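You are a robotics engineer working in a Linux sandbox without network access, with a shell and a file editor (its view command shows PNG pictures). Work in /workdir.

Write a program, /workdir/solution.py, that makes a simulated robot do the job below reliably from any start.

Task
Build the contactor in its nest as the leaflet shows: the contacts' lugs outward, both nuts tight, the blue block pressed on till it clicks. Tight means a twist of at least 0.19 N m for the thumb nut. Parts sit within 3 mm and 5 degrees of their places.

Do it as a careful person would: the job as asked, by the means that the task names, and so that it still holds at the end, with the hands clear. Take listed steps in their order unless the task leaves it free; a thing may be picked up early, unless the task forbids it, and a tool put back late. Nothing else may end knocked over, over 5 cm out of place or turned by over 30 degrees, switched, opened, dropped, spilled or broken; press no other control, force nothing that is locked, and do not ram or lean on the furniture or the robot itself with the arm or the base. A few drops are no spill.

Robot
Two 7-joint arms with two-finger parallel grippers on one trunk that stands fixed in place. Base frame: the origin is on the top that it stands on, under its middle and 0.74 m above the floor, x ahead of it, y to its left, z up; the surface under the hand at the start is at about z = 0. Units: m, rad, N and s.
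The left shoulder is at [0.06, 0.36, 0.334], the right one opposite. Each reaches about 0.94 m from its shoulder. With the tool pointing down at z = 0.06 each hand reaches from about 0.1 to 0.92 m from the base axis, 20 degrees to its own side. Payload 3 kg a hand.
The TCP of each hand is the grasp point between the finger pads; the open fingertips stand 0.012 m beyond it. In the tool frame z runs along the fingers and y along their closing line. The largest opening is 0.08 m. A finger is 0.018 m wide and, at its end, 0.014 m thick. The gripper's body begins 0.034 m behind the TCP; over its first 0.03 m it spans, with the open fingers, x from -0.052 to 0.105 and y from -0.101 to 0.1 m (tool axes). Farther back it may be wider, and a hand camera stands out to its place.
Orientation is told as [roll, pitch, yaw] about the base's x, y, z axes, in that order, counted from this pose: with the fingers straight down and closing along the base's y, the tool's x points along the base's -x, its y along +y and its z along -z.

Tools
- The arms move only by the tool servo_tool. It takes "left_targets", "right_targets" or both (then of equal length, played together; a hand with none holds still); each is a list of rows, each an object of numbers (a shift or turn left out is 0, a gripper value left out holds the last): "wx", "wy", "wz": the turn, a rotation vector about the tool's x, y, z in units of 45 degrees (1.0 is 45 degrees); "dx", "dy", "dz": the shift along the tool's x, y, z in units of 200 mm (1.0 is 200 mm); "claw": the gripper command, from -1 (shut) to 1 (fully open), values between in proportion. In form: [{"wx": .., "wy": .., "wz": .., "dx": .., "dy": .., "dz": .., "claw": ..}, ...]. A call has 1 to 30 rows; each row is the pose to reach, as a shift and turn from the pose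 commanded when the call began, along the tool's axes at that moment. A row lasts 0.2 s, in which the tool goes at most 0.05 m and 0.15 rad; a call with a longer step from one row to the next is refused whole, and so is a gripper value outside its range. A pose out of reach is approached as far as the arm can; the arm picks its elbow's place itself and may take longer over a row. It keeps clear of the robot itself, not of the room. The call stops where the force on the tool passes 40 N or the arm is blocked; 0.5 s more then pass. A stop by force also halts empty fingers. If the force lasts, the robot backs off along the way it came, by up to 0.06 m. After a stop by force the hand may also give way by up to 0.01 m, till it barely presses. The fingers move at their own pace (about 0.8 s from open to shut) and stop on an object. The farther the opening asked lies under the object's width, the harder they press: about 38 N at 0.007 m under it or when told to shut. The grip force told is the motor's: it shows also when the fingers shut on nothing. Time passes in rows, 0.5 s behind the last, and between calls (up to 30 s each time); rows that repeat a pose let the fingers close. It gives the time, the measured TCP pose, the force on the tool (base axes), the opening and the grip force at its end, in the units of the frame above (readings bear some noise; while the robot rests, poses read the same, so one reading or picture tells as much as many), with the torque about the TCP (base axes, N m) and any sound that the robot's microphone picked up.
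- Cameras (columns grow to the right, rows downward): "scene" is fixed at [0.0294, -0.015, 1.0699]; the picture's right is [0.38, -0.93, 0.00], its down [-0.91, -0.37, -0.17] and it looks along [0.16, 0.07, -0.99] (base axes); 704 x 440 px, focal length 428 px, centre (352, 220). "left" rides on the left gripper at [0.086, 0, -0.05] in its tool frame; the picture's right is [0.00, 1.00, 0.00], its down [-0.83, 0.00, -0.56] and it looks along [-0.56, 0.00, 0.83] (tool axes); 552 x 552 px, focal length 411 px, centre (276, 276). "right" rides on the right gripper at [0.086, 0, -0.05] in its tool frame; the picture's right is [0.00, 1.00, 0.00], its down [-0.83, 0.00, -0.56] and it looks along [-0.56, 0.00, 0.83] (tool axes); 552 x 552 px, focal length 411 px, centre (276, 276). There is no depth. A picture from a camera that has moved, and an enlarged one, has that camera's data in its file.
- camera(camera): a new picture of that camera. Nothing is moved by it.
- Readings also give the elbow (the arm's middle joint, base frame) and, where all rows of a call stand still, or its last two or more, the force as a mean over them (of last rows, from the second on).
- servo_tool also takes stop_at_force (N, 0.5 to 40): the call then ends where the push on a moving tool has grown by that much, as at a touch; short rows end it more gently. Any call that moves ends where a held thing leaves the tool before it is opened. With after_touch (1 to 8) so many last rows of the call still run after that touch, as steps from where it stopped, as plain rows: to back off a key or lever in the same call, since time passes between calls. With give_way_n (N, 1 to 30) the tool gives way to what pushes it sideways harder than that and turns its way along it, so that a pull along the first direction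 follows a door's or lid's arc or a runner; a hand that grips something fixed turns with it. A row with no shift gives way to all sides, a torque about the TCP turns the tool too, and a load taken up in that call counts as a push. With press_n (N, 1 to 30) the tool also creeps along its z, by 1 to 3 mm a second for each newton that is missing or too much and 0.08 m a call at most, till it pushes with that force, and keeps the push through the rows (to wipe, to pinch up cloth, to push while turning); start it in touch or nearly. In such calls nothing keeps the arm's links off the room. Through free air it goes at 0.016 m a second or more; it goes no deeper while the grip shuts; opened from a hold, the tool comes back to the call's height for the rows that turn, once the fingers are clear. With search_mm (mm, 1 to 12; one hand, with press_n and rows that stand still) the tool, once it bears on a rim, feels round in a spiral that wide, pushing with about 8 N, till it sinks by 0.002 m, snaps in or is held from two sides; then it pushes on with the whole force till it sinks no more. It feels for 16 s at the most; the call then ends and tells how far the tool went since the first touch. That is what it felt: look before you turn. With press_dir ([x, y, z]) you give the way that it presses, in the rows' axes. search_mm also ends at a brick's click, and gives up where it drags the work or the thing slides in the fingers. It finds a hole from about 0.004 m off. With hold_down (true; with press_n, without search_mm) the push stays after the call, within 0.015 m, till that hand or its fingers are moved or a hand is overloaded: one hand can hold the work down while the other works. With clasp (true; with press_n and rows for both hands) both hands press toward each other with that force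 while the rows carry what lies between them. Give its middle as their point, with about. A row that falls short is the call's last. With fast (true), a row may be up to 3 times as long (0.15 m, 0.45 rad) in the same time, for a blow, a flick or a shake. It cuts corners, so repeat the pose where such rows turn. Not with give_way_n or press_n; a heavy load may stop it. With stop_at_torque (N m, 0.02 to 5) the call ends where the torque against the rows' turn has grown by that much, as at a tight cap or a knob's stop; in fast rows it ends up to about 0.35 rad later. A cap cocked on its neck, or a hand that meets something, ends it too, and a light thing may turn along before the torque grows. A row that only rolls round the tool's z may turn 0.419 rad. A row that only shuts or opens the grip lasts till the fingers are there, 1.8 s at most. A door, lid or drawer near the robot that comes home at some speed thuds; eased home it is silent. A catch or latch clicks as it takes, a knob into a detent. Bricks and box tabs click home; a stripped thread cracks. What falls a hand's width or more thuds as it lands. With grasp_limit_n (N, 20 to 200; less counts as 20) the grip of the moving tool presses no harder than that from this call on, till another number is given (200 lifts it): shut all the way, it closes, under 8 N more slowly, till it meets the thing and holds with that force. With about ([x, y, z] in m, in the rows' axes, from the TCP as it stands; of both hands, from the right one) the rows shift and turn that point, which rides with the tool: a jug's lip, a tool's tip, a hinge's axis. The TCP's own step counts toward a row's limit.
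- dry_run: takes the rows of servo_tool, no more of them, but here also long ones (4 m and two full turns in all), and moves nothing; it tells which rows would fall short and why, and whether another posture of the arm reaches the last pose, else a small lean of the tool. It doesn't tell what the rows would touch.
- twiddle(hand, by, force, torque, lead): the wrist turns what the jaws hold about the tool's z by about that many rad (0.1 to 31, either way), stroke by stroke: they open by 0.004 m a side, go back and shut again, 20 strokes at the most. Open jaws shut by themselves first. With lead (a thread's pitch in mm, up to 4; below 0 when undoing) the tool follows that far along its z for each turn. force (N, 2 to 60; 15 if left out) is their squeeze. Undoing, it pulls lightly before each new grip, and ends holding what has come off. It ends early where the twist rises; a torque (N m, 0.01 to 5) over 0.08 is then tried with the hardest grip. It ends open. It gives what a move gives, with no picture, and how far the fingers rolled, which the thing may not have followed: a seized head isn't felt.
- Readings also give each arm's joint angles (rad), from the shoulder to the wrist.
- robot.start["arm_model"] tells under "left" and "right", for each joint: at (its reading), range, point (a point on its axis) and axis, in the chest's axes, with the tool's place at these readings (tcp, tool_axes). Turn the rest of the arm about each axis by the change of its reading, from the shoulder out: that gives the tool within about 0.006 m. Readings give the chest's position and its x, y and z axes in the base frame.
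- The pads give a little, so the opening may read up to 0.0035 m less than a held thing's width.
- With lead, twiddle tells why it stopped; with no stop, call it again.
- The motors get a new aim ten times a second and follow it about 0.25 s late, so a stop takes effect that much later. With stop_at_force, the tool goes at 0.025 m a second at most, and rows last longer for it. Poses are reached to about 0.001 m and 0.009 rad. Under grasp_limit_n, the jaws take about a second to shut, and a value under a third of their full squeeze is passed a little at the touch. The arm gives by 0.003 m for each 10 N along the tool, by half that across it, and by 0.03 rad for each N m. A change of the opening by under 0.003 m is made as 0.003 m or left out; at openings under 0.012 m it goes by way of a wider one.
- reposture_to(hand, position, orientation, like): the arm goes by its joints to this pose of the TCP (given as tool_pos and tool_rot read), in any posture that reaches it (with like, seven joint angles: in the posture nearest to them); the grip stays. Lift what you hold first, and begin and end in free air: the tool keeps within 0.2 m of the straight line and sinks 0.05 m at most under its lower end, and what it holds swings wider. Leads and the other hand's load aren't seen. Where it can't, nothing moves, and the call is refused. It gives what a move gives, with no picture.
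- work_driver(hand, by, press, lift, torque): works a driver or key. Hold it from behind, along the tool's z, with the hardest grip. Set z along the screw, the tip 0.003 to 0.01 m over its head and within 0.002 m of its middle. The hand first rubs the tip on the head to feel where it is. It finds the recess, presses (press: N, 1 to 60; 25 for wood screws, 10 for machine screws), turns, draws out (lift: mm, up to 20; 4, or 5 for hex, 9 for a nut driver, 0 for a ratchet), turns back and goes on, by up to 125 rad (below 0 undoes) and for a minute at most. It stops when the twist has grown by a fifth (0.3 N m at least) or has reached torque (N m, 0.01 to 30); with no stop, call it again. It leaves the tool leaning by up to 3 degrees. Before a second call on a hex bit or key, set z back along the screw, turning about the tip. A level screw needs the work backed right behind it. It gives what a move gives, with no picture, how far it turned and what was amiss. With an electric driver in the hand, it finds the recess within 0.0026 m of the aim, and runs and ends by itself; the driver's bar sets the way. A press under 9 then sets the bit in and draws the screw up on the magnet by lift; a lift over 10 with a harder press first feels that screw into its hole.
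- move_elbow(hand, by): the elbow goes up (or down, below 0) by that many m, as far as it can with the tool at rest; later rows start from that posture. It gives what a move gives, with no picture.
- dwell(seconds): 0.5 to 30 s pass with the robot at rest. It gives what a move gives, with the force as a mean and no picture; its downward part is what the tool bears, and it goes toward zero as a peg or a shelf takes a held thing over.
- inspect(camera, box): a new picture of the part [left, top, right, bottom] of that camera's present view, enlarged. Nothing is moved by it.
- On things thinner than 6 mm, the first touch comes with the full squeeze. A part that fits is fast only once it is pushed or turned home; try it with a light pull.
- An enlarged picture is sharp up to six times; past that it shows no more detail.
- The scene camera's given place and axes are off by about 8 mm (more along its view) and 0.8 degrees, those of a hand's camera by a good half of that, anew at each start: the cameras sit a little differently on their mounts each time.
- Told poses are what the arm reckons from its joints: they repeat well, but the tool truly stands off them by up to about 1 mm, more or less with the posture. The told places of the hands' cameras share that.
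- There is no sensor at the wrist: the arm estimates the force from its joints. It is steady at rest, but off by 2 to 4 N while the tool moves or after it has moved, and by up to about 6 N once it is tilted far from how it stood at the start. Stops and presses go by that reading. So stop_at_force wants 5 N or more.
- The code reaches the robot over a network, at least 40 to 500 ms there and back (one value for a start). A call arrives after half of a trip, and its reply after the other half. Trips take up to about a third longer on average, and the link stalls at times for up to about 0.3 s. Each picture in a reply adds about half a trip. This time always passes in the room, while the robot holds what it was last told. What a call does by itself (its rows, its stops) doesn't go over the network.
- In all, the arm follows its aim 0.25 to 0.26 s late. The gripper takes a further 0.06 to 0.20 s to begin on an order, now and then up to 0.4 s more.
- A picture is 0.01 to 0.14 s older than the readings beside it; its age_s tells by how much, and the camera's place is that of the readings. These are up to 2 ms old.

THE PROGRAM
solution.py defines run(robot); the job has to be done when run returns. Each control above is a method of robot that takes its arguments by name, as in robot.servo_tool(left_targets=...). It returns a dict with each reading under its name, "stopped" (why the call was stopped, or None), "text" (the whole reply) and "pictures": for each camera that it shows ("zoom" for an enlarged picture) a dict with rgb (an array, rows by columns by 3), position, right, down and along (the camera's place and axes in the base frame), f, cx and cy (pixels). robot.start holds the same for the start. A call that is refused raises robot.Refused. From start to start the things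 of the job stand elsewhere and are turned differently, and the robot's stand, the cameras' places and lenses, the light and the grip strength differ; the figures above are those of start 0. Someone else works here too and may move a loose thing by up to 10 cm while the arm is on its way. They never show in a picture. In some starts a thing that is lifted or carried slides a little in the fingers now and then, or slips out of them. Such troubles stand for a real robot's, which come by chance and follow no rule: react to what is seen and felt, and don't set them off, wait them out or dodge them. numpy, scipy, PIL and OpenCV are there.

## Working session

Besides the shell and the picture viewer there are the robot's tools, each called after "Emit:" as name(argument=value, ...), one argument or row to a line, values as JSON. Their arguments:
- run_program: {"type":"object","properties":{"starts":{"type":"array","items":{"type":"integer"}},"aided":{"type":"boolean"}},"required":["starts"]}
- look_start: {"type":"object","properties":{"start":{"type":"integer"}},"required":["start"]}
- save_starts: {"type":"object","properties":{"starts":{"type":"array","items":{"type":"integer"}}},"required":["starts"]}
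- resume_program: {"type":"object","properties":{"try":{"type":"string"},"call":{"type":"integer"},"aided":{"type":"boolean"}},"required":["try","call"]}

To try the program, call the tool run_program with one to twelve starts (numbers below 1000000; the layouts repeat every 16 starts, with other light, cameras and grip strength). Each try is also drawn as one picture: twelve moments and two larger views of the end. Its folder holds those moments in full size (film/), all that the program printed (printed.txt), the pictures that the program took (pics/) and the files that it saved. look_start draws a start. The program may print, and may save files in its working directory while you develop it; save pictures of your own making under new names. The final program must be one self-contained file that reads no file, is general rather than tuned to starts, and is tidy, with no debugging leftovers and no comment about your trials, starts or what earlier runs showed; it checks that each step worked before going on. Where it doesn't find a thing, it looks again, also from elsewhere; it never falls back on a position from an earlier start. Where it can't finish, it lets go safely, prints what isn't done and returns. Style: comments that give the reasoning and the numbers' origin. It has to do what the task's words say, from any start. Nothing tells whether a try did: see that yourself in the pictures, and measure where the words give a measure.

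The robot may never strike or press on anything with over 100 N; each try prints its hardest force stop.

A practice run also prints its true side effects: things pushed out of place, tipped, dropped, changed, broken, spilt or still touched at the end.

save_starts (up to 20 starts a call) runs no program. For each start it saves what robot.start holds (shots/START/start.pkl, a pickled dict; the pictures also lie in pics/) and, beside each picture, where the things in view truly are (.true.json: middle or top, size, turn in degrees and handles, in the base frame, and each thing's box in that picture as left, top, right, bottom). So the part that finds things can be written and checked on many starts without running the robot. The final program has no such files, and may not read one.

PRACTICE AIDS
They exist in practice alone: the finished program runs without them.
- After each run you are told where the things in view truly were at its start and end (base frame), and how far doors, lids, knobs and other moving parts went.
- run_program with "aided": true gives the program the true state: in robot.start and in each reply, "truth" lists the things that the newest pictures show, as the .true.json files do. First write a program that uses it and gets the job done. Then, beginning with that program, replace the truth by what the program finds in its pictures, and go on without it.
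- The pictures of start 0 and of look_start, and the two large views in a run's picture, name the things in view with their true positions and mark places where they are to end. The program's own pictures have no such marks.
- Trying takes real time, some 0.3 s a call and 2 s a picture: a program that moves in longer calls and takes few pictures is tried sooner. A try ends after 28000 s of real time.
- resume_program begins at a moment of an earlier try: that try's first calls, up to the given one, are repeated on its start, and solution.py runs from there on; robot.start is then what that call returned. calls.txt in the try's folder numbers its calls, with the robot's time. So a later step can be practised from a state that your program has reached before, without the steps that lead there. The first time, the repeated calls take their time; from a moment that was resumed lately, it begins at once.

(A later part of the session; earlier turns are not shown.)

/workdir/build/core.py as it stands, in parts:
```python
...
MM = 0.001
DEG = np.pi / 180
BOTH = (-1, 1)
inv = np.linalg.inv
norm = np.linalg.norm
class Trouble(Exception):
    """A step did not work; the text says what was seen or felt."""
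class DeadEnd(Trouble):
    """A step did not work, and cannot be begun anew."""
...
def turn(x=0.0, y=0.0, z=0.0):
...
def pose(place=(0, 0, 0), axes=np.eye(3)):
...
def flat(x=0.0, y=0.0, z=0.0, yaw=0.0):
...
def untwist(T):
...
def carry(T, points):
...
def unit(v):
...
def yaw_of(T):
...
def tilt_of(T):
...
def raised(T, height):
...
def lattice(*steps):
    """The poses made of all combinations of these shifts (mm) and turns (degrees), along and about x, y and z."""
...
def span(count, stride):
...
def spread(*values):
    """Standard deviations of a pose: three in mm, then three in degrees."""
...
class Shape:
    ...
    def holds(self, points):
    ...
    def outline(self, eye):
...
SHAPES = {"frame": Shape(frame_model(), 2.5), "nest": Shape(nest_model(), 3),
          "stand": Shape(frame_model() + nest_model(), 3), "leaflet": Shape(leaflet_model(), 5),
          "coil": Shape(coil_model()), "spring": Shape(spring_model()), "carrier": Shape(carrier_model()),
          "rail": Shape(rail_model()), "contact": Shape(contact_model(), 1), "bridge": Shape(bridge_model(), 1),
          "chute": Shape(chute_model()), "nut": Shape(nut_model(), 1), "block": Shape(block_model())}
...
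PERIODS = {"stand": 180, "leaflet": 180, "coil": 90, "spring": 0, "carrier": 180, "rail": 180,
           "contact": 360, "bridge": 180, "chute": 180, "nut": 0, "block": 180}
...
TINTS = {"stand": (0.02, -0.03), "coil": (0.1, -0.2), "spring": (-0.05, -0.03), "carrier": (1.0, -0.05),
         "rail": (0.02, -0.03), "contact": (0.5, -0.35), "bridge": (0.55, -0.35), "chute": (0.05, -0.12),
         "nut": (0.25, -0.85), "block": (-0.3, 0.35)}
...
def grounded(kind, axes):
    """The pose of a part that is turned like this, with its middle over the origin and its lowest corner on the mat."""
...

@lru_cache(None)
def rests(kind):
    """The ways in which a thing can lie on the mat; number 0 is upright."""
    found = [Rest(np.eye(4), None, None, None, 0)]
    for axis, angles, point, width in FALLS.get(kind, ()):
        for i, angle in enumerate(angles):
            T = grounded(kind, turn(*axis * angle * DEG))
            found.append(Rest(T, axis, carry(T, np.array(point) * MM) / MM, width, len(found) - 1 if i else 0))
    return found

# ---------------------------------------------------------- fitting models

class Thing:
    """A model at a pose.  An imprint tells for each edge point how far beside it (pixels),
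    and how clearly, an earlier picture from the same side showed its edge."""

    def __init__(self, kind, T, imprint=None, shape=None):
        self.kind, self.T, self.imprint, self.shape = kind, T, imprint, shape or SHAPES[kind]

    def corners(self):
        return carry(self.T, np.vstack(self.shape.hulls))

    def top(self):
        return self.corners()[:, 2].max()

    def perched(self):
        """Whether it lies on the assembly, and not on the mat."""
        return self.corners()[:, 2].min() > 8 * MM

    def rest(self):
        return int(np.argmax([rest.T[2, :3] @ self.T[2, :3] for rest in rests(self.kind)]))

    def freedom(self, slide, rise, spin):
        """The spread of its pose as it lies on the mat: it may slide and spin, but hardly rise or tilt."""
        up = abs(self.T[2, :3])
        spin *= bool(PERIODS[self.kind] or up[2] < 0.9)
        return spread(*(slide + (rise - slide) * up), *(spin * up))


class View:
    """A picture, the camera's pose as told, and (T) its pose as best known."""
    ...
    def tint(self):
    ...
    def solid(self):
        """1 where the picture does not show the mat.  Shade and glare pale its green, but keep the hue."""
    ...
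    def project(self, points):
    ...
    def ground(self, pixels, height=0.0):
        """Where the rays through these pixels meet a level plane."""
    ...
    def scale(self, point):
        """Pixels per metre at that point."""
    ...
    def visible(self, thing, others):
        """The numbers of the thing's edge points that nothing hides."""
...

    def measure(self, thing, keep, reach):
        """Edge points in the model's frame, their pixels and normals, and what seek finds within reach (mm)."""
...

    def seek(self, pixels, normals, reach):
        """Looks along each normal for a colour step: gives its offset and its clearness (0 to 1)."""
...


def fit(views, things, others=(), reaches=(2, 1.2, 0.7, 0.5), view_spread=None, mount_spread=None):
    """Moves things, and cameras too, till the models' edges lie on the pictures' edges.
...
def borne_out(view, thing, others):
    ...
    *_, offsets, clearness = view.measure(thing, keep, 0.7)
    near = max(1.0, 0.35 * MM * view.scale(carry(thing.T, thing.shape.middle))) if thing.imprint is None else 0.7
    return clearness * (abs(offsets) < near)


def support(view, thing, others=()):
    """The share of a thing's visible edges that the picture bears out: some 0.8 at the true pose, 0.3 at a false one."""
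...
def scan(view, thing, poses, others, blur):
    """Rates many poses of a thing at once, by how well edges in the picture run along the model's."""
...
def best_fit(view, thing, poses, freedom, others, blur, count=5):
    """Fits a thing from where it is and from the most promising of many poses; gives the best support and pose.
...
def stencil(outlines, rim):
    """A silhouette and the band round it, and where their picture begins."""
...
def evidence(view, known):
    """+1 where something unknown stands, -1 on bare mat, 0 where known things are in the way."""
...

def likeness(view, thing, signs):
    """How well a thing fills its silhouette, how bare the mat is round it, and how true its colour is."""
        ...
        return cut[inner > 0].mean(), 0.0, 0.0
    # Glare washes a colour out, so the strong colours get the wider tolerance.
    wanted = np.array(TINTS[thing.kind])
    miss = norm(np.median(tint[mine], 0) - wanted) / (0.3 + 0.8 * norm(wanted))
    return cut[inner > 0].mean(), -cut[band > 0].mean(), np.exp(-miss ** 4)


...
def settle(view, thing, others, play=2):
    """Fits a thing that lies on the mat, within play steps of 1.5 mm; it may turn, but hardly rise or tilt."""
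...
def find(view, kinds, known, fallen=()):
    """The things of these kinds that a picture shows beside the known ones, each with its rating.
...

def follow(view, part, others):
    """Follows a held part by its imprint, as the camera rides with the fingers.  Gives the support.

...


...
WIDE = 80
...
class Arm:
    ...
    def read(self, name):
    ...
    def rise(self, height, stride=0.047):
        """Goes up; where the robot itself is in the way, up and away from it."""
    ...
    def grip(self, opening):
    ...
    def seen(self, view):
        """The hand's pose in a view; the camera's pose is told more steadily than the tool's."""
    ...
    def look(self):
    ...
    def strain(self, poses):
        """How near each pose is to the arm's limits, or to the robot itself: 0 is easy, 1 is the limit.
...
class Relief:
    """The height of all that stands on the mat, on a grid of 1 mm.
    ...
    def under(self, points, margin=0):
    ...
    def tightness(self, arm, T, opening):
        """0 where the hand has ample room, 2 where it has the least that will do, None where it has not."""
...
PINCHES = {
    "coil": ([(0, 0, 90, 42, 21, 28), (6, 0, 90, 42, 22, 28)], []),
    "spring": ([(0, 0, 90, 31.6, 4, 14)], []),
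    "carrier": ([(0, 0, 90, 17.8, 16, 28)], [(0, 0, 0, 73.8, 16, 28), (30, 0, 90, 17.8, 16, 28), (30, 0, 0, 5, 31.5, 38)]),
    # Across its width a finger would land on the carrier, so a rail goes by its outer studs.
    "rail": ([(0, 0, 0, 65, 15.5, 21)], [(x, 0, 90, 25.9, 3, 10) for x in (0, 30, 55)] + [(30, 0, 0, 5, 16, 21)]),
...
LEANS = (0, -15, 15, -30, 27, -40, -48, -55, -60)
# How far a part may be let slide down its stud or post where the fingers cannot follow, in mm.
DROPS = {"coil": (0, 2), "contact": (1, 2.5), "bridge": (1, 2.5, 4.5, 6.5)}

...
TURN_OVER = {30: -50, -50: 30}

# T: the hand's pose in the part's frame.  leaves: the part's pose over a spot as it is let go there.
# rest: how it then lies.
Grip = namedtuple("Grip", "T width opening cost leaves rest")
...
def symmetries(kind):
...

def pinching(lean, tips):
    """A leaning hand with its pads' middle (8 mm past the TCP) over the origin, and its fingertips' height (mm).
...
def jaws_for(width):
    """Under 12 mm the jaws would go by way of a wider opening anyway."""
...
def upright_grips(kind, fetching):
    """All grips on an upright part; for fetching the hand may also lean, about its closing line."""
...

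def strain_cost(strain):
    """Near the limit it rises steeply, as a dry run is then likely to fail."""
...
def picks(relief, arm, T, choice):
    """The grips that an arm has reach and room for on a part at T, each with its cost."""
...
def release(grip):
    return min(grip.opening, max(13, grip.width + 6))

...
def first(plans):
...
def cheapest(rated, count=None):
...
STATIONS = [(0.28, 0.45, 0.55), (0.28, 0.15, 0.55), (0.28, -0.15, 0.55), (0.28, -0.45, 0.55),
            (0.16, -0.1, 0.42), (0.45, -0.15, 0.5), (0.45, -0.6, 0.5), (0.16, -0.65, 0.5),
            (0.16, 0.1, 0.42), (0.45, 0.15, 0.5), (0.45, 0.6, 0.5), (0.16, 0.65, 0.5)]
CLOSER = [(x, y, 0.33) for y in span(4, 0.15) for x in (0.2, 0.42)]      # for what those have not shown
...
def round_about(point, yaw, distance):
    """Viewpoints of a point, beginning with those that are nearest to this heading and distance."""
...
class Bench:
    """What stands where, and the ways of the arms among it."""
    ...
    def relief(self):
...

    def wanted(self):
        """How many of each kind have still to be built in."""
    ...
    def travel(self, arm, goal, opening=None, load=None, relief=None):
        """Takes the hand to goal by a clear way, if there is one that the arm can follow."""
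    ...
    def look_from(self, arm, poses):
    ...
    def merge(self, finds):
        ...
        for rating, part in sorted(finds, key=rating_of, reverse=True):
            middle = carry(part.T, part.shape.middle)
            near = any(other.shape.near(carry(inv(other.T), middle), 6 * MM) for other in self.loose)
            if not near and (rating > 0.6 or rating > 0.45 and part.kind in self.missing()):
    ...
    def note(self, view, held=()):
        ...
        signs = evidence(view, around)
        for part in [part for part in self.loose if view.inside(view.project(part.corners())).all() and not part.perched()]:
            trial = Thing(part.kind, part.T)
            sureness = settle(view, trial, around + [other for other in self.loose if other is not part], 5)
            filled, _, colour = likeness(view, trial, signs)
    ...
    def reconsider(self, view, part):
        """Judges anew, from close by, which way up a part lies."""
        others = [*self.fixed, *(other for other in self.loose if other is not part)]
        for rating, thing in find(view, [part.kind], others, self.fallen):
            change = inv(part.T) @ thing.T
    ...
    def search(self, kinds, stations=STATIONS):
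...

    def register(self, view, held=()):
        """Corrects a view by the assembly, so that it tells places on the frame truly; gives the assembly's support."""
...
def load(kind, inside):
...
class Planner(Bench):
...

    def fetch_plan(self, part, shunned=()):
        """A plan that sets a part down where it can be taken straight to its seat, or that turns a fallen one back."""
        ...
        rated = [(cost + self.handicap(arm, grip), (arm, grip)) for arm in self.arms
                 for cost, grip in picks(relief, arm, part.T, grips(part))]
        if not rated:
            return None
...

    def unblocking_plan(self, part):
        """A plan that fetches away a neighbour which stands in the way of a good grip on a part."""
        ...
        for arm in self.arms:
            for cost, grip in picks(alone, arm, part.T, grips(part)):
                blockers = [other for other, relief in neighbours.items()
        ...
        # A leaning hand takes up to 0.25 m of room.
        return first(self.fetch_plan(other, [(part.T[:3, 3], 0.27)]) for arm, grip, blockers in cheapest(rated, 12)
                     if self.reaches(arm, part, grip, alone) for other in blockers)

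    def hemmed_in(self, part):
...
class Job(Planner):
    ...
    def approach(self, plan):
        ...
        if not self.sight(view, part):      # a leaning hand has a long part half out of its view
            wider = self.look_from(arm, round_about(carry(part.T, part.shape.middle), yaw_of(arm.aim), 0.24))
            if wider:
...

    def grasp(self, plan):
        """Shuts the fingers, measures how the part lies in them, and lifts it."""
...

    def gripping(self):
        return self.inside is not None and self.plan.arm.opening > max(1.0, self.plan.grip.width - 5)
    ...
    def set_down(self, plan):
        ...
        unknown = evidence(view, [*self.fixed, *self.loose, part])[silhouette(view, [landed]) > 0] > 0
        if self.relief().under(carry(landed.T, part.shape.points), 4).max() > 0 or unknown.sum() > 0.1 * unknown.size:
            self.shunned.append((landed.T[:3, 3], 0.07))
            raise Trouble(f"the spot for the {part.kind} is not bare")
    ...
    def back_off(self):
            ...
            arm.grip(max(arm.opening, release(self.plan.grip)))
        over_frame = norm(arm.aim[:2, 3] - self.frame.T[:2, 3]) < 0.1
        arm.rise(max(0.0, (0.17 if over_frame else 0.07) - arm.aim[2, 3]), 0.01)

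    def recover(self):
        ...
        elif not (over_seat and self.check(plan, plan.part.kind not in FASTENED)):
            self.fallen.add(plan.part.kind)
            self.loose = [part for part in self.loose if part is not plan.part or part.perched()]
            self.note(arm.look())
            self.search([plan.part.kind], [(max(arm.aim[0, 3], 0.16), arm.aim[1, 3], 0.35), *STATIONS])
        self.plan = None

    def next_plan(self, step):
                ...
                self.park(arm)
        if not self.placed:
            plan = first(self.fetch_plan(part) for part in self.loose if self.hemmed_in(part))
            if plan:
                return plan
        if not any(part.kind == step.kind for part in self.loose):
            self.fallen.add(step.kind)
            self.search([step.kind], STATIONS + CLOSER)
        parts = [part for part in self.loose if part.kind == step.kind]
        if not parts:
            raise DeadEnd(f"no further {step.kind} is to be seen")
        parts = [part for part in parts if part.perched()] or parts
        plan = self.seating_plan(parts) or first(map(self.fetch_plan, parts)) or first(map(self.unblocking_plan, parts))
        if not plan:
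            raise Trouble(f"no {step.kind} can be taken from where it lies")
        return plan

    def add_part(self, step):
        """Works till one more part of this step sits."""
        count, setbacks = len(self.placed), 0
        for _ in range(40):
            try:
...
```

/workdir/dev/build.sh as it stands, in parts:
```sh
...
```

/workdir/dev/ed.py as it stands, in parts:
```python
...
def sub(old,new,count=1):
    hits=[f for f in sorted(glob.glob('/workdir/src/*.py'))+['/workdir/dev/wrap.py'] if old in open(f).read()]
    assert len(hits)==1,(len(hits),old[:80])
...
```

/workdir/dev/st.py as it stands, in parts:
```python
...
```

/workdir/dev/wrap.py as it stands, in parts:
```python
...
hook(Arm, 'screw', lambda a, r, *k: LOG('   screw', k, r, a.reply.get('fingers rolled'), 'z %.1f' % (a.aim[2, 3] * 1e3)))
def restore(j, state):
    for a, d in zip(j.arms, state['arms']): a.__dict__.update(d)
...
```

```bash
cd /workdir && cat > /tmp/e.py <<'EOF'
import sys; sys.path.insert(0,'/workdir/dev')
from ed import *
# --- Thing
block('''    def perched(self):''','''    def freedom(self''','''    def middle(self):
        return carry(self.T, self.shape.middle)

    def rest(self):
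        return int(np.argmax([rest.T[2, :3] @ self.T[2, :3] for rest in rests(self.kind)]))

    def stance(self):
        """Its pose against the nearest way of lying on the mat: level, and at height 0, if it does lie so."""
        return self.T @ inv(rests(self.kind)[self.rest()].T)

    def askew(self):
        return tilt_of(self.stance()) > 5 * DEG

    def propped(self):
        """Whether it lies on or against another thing, and not flat on the mat."""
        return self.askew() or self.corners()[:, 2].min() > 2.5 * MM

''')
block('''    def measure(self, thing, keep, reach):''','''    def seek(self''','''    def edges(self, thing, keep):
        """Edge points in the model's frame, their pixels and their normals in the picture."""
        points = thing.shape.outline(carry(inv(thing.T), self.T[:3, 3]))[keep]
        pixels = self.project(carry(thing.T, points))
        along = unit(self.project(carry(thing.T, points + 1e-4 * thing.shape.tangents[keep])) - pixels)
        return points, pixels, np.c_[-along[:, 1], along[:, 0]]

    def measure(self, thing, keep, reach):
        """What edges gives, and what seek finds within reach (mm)."""
        points, pixels, normals = self.edges(thing, keep)
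        beside = 0 if thing.imprint is None else thing.imprint[keep, :1]
        reach = max(2.0, reach * MM * self.scale(thing.middle()))
        return points, pixels, normals, *self.seek(pixels + beside * normals, normals, reach)

''')
sub('view.scale(carry(thing.T, thing.shape.middle))','view.scale(thing.middle())')
sub('''            middle = carry(part.T, part.shape.middle)
            near = any(other.shape.near(carry(inv(other.T), middle), 6 * MM) for other in self.loose)''','''            near = any(other.shape.near(carry(inv(other.T), part.middle()), 6 * MM) for other in self.loose)''')
sub('round_about(carry(part.T, part.shape.middle), yaw_of','round_about(part.middle(), yaw_of')
sub('.all() and not part.perched()]','.all() and not part.propped()]')

# --- finding
sub('''    # Glare washes a colour out, so the strong colours get the wider tolerance.
    wanted = np.array(TINTS[thing.kind])
    miss = norm(np.median(tint[mine], 0) - wanted) / (0.3 + 0.8 * norm(wanted))
    return cut[inner > 0].mean(), -cut[band > 0].mean(), np.exp(-miss ** 4)
''','''    return cut[inner > 0].mean(), -cut[band > 0].mean(), tinted(np.median(tint[mine], 0), thing.kind)
''')
sub('''def likeness(view, thing, signs):''','''def tinted(tint, kind):
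    """How well a tint suits a kind of thing.  Glare washes a colour out, so strong colours get more tolerance."""
    return np.exp(-(norm(tint - TINTS[kind], axis=-1) / (0.3 + 0.8 * norm(TINTS[kind]))) ** 4)


def likeness(view, thing, signs):''')
sub('''def follow(view, part, others):''','''def attitudes(kind):
    """The ways in which a part may be turned as it lies on others: up to 45 degrees off a rest."""
    tilts = [T for T in lattice(0, 0, 0, span(3, 15), span(3, 15), 0) if tilt_of(T) < 48 * DEG]
    for rest in rests(kind):
        period = PERIODS[kind] if abs(rest.T[2, 2]) > 0.95 else 360
        yield from ((tilt @ flat(yaw=angle * DEG) @ rest.T)[:3, :3] for angle in range(0, period or 1, 15) for tilt in tilts)


def discount(view, known):
    """Dims the edges in a view's grain that the known things account for."""
    lines = np.zeros(view.solid.shape, np.uint8)
    for thing in known:
        _, pixels, normals = view.edges(thing, view.visible(thing, known))
        for pixel, along in zip(pixels, 2 * normals[:, ::-1] * (1, -1)):
            cv2.line(lines, *np.round([pixel - along, pixel + along]).astype(int).tolist(), 1, 3)
    view.grain = view.grain * (1 - np.float32(0.8) * lines[..., None])


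def suspects(view, kind, point, known):
    """Rough poses at which a picture may show a part that lies anyhow near point, the likeliest first."""
    shape, signs, eye = SHAPES[kind], evidence(view, known), view.T[:3, 3]
    # The part is made some 50 pixels long, so that a turn by half a step moves its ends by about three.
    shrink = 50 / (norm(shape.high - shape.low) * view.scale(point))
    colour = np.where(signs < 0, -1, tinted(view.tint, kind) * (1 + signs) / 2 - 0.2)
    image = cv2.resize(np.float32(np.dstack([view.grain, colour])), None, fx=shrink, fy=shrink, interpolation=cv2.INTER_AREA)
    image = cv2.copyMakeBorder(cv2.GaussianBlur(image, (0, 0), 1), 20, 20, 20, 20, cv2.BORDER_CONSTANT)
    found = []
    for axes in attitudes(kind):
        thing = Thing(kind, pose(point - axes @ shape.middle, axes))
        _, pixels, normals = view.edges(thing, view.visible(thing, ()))
        inner, _, corner = stencil([view.project(carry(thing.T, hull)) * shrink for hull in shape.hulls], 1)
        stamp = np.zeros((*inner.shape, 3), np.float32)
        stamp[..., 2] = 0.25 * inner / inner.sum()
        x, y = np.clip(np.round(pixels * shrink).astype(int) - corner, 0, np.array(inner.shape[::-1]) - 1).T
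        np.add.at(stamp[..., :2], (y, x), np.c_[normals[:, 0] ** 2 - normals[:, 1] ** 2, 2 * normals.prod(1)] / max(len(x), 1))
        _, score, _, place = cv2.minMaxLoc(cv2.matchTemplate(image, stamp, cv2.TM_CCORR))
        # Seen in another direction, a part looks the same if it is turned along with the line of sight.
        spot = view.ground(view.project(point) + (place - corner - 20) / shrink, point[2])
        swing = turn(*np.cross(unit(point - eye), unit(spot - eye)))
        found.append((score, pose(spot - swing @ axes @ shape.middle, swing @ axes)))
    return [T for _, T in sorted(found, key=rating_of, reverse=True)]


def pinned(views, thing, known):
    """Finds the depth of a suspect from the first view, and then its whole pose, in all views.  Gives its support."""
    size = norm(thing.shape.high - thing.shape.low) / MM
    ray = unit(thing.middle() - views[0].T[:3, 3])
    rounds = [(np.array([pose(depth * MM * ray) for depth in span(12, 2.5)]), size / 30)]
    rounds += [(lattice(*[span(1, step * size / 150)] * 3, *[span(1, step)] * 3), step * size / 200) for step in (6, 4, 2)]
    for moves, blur in rounds:
        poses = pose(thing.middle()) @ moves @ pose(-thing.middle()) @ thing.T
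        thing.T = poses[np.argmax(sum(scan(view, thing, poses, (), blur) for view in views))]
    fit(views, {thing: spread(2, 2, 2, 4, 4, 4)}, known, (1.5, 1.2, 1, 0.7, 0.5, 0.5))
    # It cannot lie within another thing, or within the mat.
    inner = thing.middle() + 0.85 * (carry(thing.T, thing.shape.points) - thing.middle())
    clash = np.mean(sum(other.shape.holds(carry(inv(other.T), inner)) for other in known) + (inner[:, 2] < 0) > 0)
    twin = any(other.kind == thing.kind and norm(other.middle() - thing.middle()) < 4 * MM for other in known)
    return np.mean([support(view, thing, known) for view in views]) - clash - twin


def find_propped(views, kind, point, known):
    """The best pose that several views bear out for a part that lies anyhow near point, and its support."""
    for view in views:
        discount(view, known)
    tried = []
    for view in views:
        starts = []
        for T in suspects(view, kind, point, known):
            if all(norm(untwist(inv(other) @ T) / spread(10, 10, 10, 25, 25, 25)) > 1 for other in starts):
                starts.append(T)
            if len(starts) == 12:
                break
        order = sorted(views, key=lambda other: other is not view)
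        tried += [(pinned(order, thing, known), thing) for thing in (Thing(kind, T) for T in starts)]
    return max(tried, key=rating_of)


def follow(view, part, others):''')

# --- grips
sub('''DROPS = {"coil": (0, 2), "contact": (1, 2.5), "bridge": (1, 2.5, 4.5, 6.5)}''','''DROPS = {"coil": (0, 2), "contact": (2, 3), "bridge": (2.5, 4.5, 6.5)}''')
sub('''# T: the hand's pose in the part's frame.  leaves: the part's pose over a spot as it is let go there.
# rest: how it then lies.''','''# T: the hand's pose in the part's frame.  width: 0 where the pads will turn the part as they shut.
# leaves: the part's pose over a spot as it is let go there.  rest: how it then lies.''')
block('''@lru_cache(None)
def fallen_grips''','''def strain_cost''','''@lru_cache(None)
def turning_grips(kind, number):
    """The grips that can turn a fallen part back."""
    rest, found = rests(kind)[number], []
    twins = symmetries(kind) if abs(rest.T[2, 2]) > 0.95 else [np.eye(4)]
    for side, (lean, after) in itertools.product(BOTH, TURN_OVER.items()):
        heading = flat(*rest.point[:2] * MM, 0, np.arctan2(*rest.axis[1::-1]) + side * 90 * DEG)
        if (after - lean) * (heading[:3, 1] @ rest.axis) < 0:
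            T = inv(rest.T) @ heading @ pinching(lean, max(2.5, rest.point[2] - 8))[0]
            hand = heading @ pinching(after, 2.5)[0]
            leaves = grounded(kind, (hand @ inv(T))[:3, :3])
            leaves = raised(leaves, max(0.0, (hand - leaves @ T)[2, 3]))
            found += [Grip(twin @ T, rest.width, jaws_for(rest.width), 0, leaves @ inv(twin), rest.back) for twin in twins]
    return found


def closing_lines(kind, axes):
    """Level directions in which jaws can shut on a part that is turned like this.

    Gives each one's heading, and the turn that squares the part up between the pads.
    """
    ring = [turn(z=angle * DEG)[0] for angle in range(0, 360, 90 if PERIODS[kind] else 10)]
    small, found = norm(SHAPES[kind].high - SHAPES[kind].low) < 0.07, []
    for line, skew in itertools.product(np.array([*ring, (0, 0, 1), (0, 0, -1)]) @ axes.T, span(small, 20 * DEG)):
        heading = np.arctan2(line[1], line[0]) + skew
        # Of three square axes, one is always within 36 degrees of level.
        found += [(heading, np.cross(line, turn(z=heading)[:, 0]))] * bool(abs(line[2]) < 0.6)
    return {round(heading / DEG / 10) % 36: (heading, squaring)
            for heading, squaring in sorted(found, key=lambda pair: -norm(pair[1]))}.values()


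def pinched(hand, points, half=10, depth=-1):
    """The middle and the width (mm) of those points that lie between the pads, so far from their middle line and tips."""
    x, y, z = carry(inv(hand), points).T / MM
    y = y[(abs(x) < half) & (z > depth - 12) & (z < (6 if depth > 0 else 34))]
    return ((y.min() + y.max()) / 2, np.ptp(y)) if len(y) else (0, 0)


@lru_cache(None)
def rough_grips(kind, number, attitude):
    """Grips that fetch a part as it is turned (a rotation vector), worked out from its shape."""
    shape, lying, found = SHAPES[kind], grounded(kind, turn(*attitude)), {}
    points, middle = carry(lying, np.vstack([shape.points, *shape.hulls])), carry(lying, shape.middle)
    for heading, squaring in closing_lines(kind, lying[:3, :3]):
        square, base = (points - middle) @ turn(*squaring).T + middle, flat(yaw=heading - 90 * DEG)
        length = np.ptp(points @ base[:3, 0])
        for lean, tips, x in itertools.product(LEANS, np.arange(2.5, points[:, 2].max() / MM - 4, 5), span(4, length / 9)):
            hand = base @ flat(x) @ pinching(lean, tips)[0]
            width, (centre, room) = pinched(hand, square)[1], pinched(hand, points)
            # The widest place has to be well on the pads, or the part would be squeezed out.
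            if 2.5 < width < pinched(hand, square, 5, 4)[1] + 0.4 and room < WIDE - 6:
                T = inv(lying) @ hand @ flat(y=centre * MM)
                cost = 6 + abs(lean) / 20 + abs(x) / 0.015 + norm(squaring) / (10 * DEG) + tips / 20
                found[T.tobytes()] = Grip(T, width * (norm(squaring) < 5 * DEG), jaws_for(room), cost, lying, number)
    return list(found.values())


def grips(part, fetching=True):
    """The usual grips on a part.  Only an upright one can go straight to its seat."""
    if part.askew():
        return []
    return turning_grips(part.kind, part.rest()) * fetching if part.rest() else upright_grips(part.kind, fetching)


def all_grips(part):
    attitude = untwist(flat(yaw=-yaw_of(part.stance())) @ part.T)[3:]
    return grips(part) + rough_grips(part.kind, part.rest(), tuple(np.round(attitude, 2)))


''')
sub('''    return min(grip.opening, max(13, grip.width + 6))''','''    return min(grip.opening, max(13, (grip.width or WIDE) + 6))''')
sub('''def pinching(lean, tips):''','''@lru_cache(None)
def pinching(lean, tips):''')

# --- planner
sub('def fetch_plan(self, part, shunned=()):','def fetch_plan(self, part, choice, shunned=()):')
sub('for cost, grip in picks(relief, arm, part.T, grips(part))]\n        if not rated','for cost, grip in picks(relief, arm, part.T, choice(part))]\n        if not rated')
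sub('def unblocking_plan(self, part):','def unblocking_plan(self, part, choice):')
sub('for cost, grip in picks(alone, arm, part.T, grips(part)):','for cost, grip in picks(alone, arm, part.T, choice(part)):')
sub('''        return first(self.fetch_plan(other, [(part.T[:3, 3], 0.27)]) for arm, grip, blockers in cheapest(rated, 12)
                     if self.reaches(arm, part, grip, alone) for other in blockers)
''','''        fetch = lru_cache(None)(lambda other: self.fetch_plan(other, choice, [(part.T[:3, 3], 0.27)]))
        return first(fetch(other) for arm, grip, blockers in cheapest(rated, 40)
                     if self.reaches(arm, part, grip, alone) for other in blockers)

    def freeing_plan(self, parts):
        """A plan that moves one of these parts, or what is in its way; the usual grips are tried first."""
        return first(planner(part, choice) for choice in (grips, all_grips)
                     for planner in (self.fetch_plan, self.unblocking_plan) for part in parts)
''')
EOF
python3 /tmp/e.py && grep -n "perched" src/*.py
```

```text
src/90_job.py:148:        if part.perched():
src/90_job.py:199:        if plan.part.perched():
src/90_job.py:396:        arm, kind, perched = plan.arm, plan.part.kind, []
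src/90_job.py:400:            perched.append(max(higher if done else found, key=rating_of))
src/90_job.py:402:            if done and sureness > max(0.45 if kind == "spring" else 0.55, perched[-1][0] - 0.05):
src/90_job.py:409:        sureness, T = max(perched, key=rating_of)
src/90_job.py:466:            self.loose = [part for part in self.loose if part is not plan.part or part.perched()]
src/90_job.py:486:        parts = [part for part in parts if part.perched()] or parts
```

```bash
cd /workdir && cat > /tmp/e.py <<'EOF'
import sys; sys.path.insert(0,'/workdir/dev')
from ed import *
sub('''    def wanted(self):''','''    def besides(self, part):
        return self.fixed + [other for other in self.loose if other is not part]

    def crowded(self, part):
        """Whether another thing stands within 4 mm of a part."""
        return Relief(self.besides(part)).under(carry(part.T, part.shape.points), 4).max() > 0

    def at_frame(self, point):
        return norm(point[:2] - self.frame.T[:2, 3]) < 0.1

    def wanted(self):''')
sub('''settle(view, trial, around + [other for other in self.loose if other is not part], 5)''','''settle(view, trial, [*self.besides(part), *held], 5)''')
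sub('''        others = [*self.fixed, *(other for other in self.loose if other is not part)]
        for rating, thing in find(view, [part.kind], others, self.fallen):''','''        for rating, thing in find(view, [part.kind], self.besides(part), self.fallen):''')
sub('''    def register(self, view, held=()):''','''    def nooks(self, near):
        """Where a falling part may have been caught, the nearest first: at the loose parts, round the frame and on it."""
        points = [np.r_[point[:2], 0.015] for point in (near, *(part.middle() for part in self.loose))]
        points += list(carry(self.frame.T, [(0, 0, 0.05), (0, 0, 0.097), *((0.08 * s, 0, 0.015) for s in BOTH),
                                            *((0, 0.06 * s, 0.015) for s in BOTH)]))
        chosen = []
        for point in sorted(points, key=lambda point: norm(point - near)):
            chosen += [point] * all(norm(point - other) > 0.045 for other in chosen)
        return chosen

    def close_views(self, point):
        """Views of a point from three sides; none if neither hand gets at least two."""
        for arm in sorted(self.arms, key=lambda arm: -arm.side * point[1]):
            inward = np.arctan2(*(arm.shoulder - point)[1::-1])
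            views = list(filter(None, (self.look_from(arm, round_about(point, inward + arm.side * roll * DEG, 0.2))
                                       for roll in (35, -45, -125))))
            if len(views) > 1:
                return views
        return []

    def hunt(self, kind, points):
        """Looks closely round these points for a part that may lie on or against others; says whether it found one."""
        for point in points:
            views = self.close_views(point)
            for view in views * bool(self.at_frame(point)):
                self.register(view)
            known = [thing for thing in self.fixed + self.loose if norm(thing.middle() - point) < 0.25]
            sureness, part = find_propped(views, kind, point, known)
            if sureness > 0.5:
                if not part.propped():
                    part.T = flat(*part.stance()[:2, 3], 0, yaw_of(part.stance())) @ rests(kind)[part.rest()].T
                self.loose.append(part)
                return True
        return False

    def find_again(self, kind, arm):
        """Looks for a part that has got lost: under the hand first, and then everywhere."""
        self.fallen.add(kind)
        before, (x, y), nooks = list(self.loose), arm.aim[:2, 3], self.nooks(arm.aim[:3, 3])
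        self.note(arm.look())
        if not (self.search([kind], [(max(x, 0.16), y, 0.35)]) or self.hunt(kind, nooks[:2])):
            self.search([kind]) or self.hunt(kind, nooks[2:]) or self.search([kind], CLOSER)
        for part in [part for part in self.loose if part.kind == kind and part not in before and not part.propped()]:
            if self.crowded(part):      # from above, a part that leans on its neighbour may seem to lie flat
                self.loose.remove(part)
                self.hunt(kind, [part.middle()]) or self.loose.append(part)

    def register(self, view, held=()):''')
sub('''    return max(tried, key=rating_of)''','''    return max(tried, key=rating_of, default=(0, None))''')
sub('''        if part.perched():
            return self.register(view, [Thing(part.kind, part.T)]) > 0.3
''','''        if part.propped():
            if self.at_frame(part.middle()):
                self.register(view, [Thing(part.kind, part.T)])
            poses = lattice(span(2, 1.5), span(2, 1.5), 0, 0, 0, 0) @ part.T
            sureness, T = best_fit(view, part, poses, spread(1, 1, 0.5, 1, 1, 1), self.besides(part), 0.75)
            part.T = T if sureness > 0.45 else part.T
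            return sureness > 0.45
''')
block('''    def grasp(self, plan):''','''    def gripping(self):''','''    def measure_grip(self, plan):
        """The pads have squared the part up, and it still lies where it lay: the best time to measure it."""
        view, kind = plan.arm.look(), plan.part.kind
        if plan.part.propped() and self.at_frame(plan.part.middle()):
            self.register(view, [Thing(kind, plan.part.T)])
        hand, planned = plan.arm.seen(view), plan.part.T @ plan.grip.T
        ground = flat(*hand[:2, 3], 0, yaw_of(hand))
        part = Thing(kind, ground @ inv(flat(*planned[:2, 3], 0, yaw_of(planned))) @ plan.part.T)
        poses = ground @ lattice(span(6, 1), span(2, 1), 0, 0, 0, 0) @ inv(ground) @ part.T
        sureness, part.T = best_fit(view, part, poses, part.freedom(1.5, 0.25, 2), self.assembly, 0.6)
        if sureness < 0.4:
            raise Trouble(f"the {kind} is not to be seen in the fingers")
        return inv(hand) @ part.T, imprint_of(view, part, self.assembly)

    def grasp(self, plan):
        """Shuts the fingers, measures how the part lies in them, and lifts it."""
        arm, grip = plan.arm, plan.grip
        if arm.grip(0) or arm.opening < 1 or grip.width and abs(arm.opening - grip.width + 1) > 4:
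            raise Trouble(f"the fingers closed to {arm.opening:.1f} mm on the {plan.part.kind}")
        self.inside, self.imprint = self.measure_grip(plan) if grip.width else (inv(grip.T), None)
        self.loose.remove(plan.part)
        arm.rise(0.04, 0.015)

''')
sub('''        if self.relief().under(carry(landed.T, part.shape.points), 4).max() > 0 or unknown.sum() > 0.1 * unknown.size:
''','''        # A part whose pose in the fingers is not known may itself show as something unknown.
        if self.crowded(landed) or self.imprint is not None and unknown.sum() > 0.1 * unknown.size:
''')
sub('''        over_frame = norm(arm.aim[:2, 3] - self.frame.T[:2, 3]) < 0.1
        arm.rise(max(0.0, (0.17 if over_frame else 0.07) - arm.aim[2, 3]), 0.01)''','''        arm.rise(max(0.0, (0.17 if self.at_frame(arm.aim[:3, 3]) else 0.07) - arm.aim[2, 3]), 0.01)''')
sub('''            self.fallen.add(plan.part.kind)
            self.loose = [part for part in self.loose if part is not plan.part or part.perched()]
            self.note(arm.look())
            self.search([plan.part.kind], [(max(arm.aim[0, 3], 0.16), arm.aim[1, 3], 0.35), *STATIONS])
''','''            self.loose = [part for part in self.loose if part is not plan.part]
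            self.find_again(plan.part.kind, arm)
''')
block('''        if not self.placed:
            plan = first(self.fetch_plan(part) for part''','''    def add_part''','''        if not any(part.kind == step.kind for part in self.loose):
            self.find_again(step.kind, min(self.arms, key=lambda arm: arm.parked))
        # First to go are parts that lie on others, and those that the contactor will hem in.
        plan = (self.freeing_plan([part for part in self.loose if part.propped() and part.kind != step.kind])
                or first(self.fetch_plan(part, grips) for part in self.loose if not self.placed and self.hemmed_in(part)))
        parts = [part for part in self.loose if part.kind == step.kind]
        if not parts:
            raise DeadEnd(f"no further {step.kind} is to be seen")
        parts = [part for part in parts if part.propped()] or parts
        plan = plan or self.seating_plan(parts) or self.freeing_plan(parts)
        if not plan:        # they are looked for anew, in case they were misjudged
            self.loose = [part for part in self.loose if part not in parts]
            raise Trouble(f"no {step.kind} can be taken from where it lies")
        return plan

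''')
EOF
python3 /tmp/e.py && dev/build.sh dev/wrap.py && cat > /tmp/t.py <<'EOF'
exec(open('/workdir/dev/st.py').read())
Arm.can=lambda a,p:True
Bench.clear_for=lambda s,a:None
for k in PINCHES:
    out=[]
    for n,r in enumerate(rests(k)):
        t=time.time(); G=all_grips(Thing(k,r.T)); out.append('%d (%.1fs)'%(len(G),time.time()-t))
    print(k,out)
for run,kind in (('032_start23','spring'),('032_start34','carrier'),('030_start18','carrier')):
    call=max(int(f[:-4]) for f in os.listdir(f'/workdir/runs/{run}/state'))
    j=state(run,call); part=[p for p in j.loose if p.kind==kind][0]; t=time.time()
    p=j.freeing_plan([part]); print(run, p and (p.arm.hand,p.part.kind,pp(p.part.T),pp(p.part.T@p.grip.T),p.grip.width,pp(p.target)),'%.1fs'%(time.time()-t))
EOF
python3 /tmp/t.py
```

```text
2352 solution.py
coil ['3158 (0.6s)', '5572 (0.9s)']
spring ['1288 (0.5s)', '2282 (0.5s)']
carrier ['766 (0.2s)', '211 (0.1s)']
rail ['318 (0.1s)', '318 (0.2s)']
contact ['1256 (0.2s)', '3557 (0.5s)', '849 (0.2s)', '1951 (0.3s)', '1951 (0.3s)']
bridge ['672 (0.1s)', '1584 (0.4s)', '704 (0.1s)', '7266 (0.9s)']
chute ['790 (0.3s)', '688 (0.3s)']
nut ['2340 (0.5s)', '1312 (0.3s)', '972 (0.4s)']
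block ['3162 (0.5s)', '3294 (0.6s)', '3130 (0.4s)', '4493 (0.7s)']
032_start23 ('right', 'carrier', '(139.0,171.4,0.0) yaw 20.3 tilt 0.0', '(139.0,171.4,28.0) yaw -69.7 tilt 0.0', 73.8, '(400.0,-280.0,0.0) yaw 30.0 tilt 0.0') 1.5s
032_start34 ('right', 'carrier', '(119.0,206.9,9.9) yaw 105.6 tilt 90.0', '(138.2,212.2,14.5) yaw -74.4 tilt 0.0', np.float64(39.900000001329786), '(302.7,310.0,9.9) yaw 120.0 tilt 90.0') 0.5s
030_start18 ('right', 'carrier', '(111.5,202.0,10.0) yaw -88.7 tilt 90.0', '(91.6,199.4,16.5) yaw -88.6 tilt 15.0', np.float64(39.900000001329786), '(137.3,150.0,9.9) yaw -60.0 tilt 90.0') 0.4s
```

```bash
cd /workdir && nproc && cat > /tmp/e.py <<'EOF'
import sys; sys.path.insert(0,'/workdir/dev')
from ed import *
sub('''def restore(j, state):''','''_fp = find_propped
def find_propped(views, kind, point, known):
    t = time.process_time(); s, part = r = _fp(views, kind, point, known)
    LOG('   HUNT', kind, np.round(point * 1e3), 'sup %.2f' % s, part and p3(part.T), part and 'rest %d slant %.0f' % (part.rest(), tilt_of(part.stance()) / DEG), 'pics', [v.pic for v in views], 'cpu %.0f' % (time.process_time() - t))
    for v in views: rec(JOB, v, [part], 'hunt'); REC[-1].update(kind=kind, point=point, group=views[0].pic, sure=s)
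    pickle.dump(REC, open('rec.pkl', 'wb'))
    return r
def restore(j, state):''')
EOF
python3 /tmp/e.py; cat > dev/opt_throw.py <<'EOF'

# dev experiment: now and then a part is let fall on a neighbour or on the assembly, to practise the recovery
_build_in = Job.build_in; _gripping = Job.gripping; _thrown = set(); _rng = []
def build_in(j, plan):
    if not _rng: _rng.append(np.random.default_rng(int(j.robot.start['pictures']['scene']['rgb'].sum()) % 2**31))
    rng, n, arm = _rng[0], len(j.placed), plan.arm
    if n in _thrown or rng.random() > 0.4:
        _thrown.add(n); return _build_in(j, plan)
    _thrown.add(n); relief = j.relief()
    for _ in range(30):
        others = [p for p in j.loose if 0.2 < p.T[0, 3] < 0.43 and abs(p.T[1, 3]) < 0.35]
        on = others[rng.integers(len(others))] if others and rng.random() < 0.75 else j.nest
        at = carry(on.T, rng.uniform(on.shape.low, on.shape.high))
        part = flat(*at[:2], 0, yaw_of(arm.aim @ j.inside) + rng.uniform(-0.5, 0.5))
        part = raised(part, relief.under(carry(part, SHAPES[plan.part.kind].points), 5).max() + 0.02)
        hand = part @ inv(j.inside)
        if relief.tightness(arm, hand, 80) == 0 and arm.strain([hand])[0] < 0.9 and j.travel(arm, hand, load=load(plan.part.kind, j.inside)):
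            LOG('TEST throw', plan.part.kind, 'on', on.kind, p3(part))
            arm.grip(release(plan.grip)); j._lost = j.inside
            j.plan = plan._replace(drop=None)
            raise Trouble('test throw')
    return _build_in(j, plan)
Job.build_in = build_in
Job.gripping = lambda j: _gripping(j) and j.inside is not getattr(j, '_lost', None)
_check = Job.next_plan
def _stop(j): return time.time() - _t0 > 1500
_t0 = time.time(); DEV['stop'] = _stop
_hunt = Bench.hunt
def hunt(j, kind, points):
    if time.time() - _t0 > 1700: raise SystemExit
    return _hunt(j, kind, points[:3])
Bench.hunt = hunt
EOF
dev/build.sh dev/wrap.py dev/opt_throw.py
```

```text
2
2391 solution.py
```

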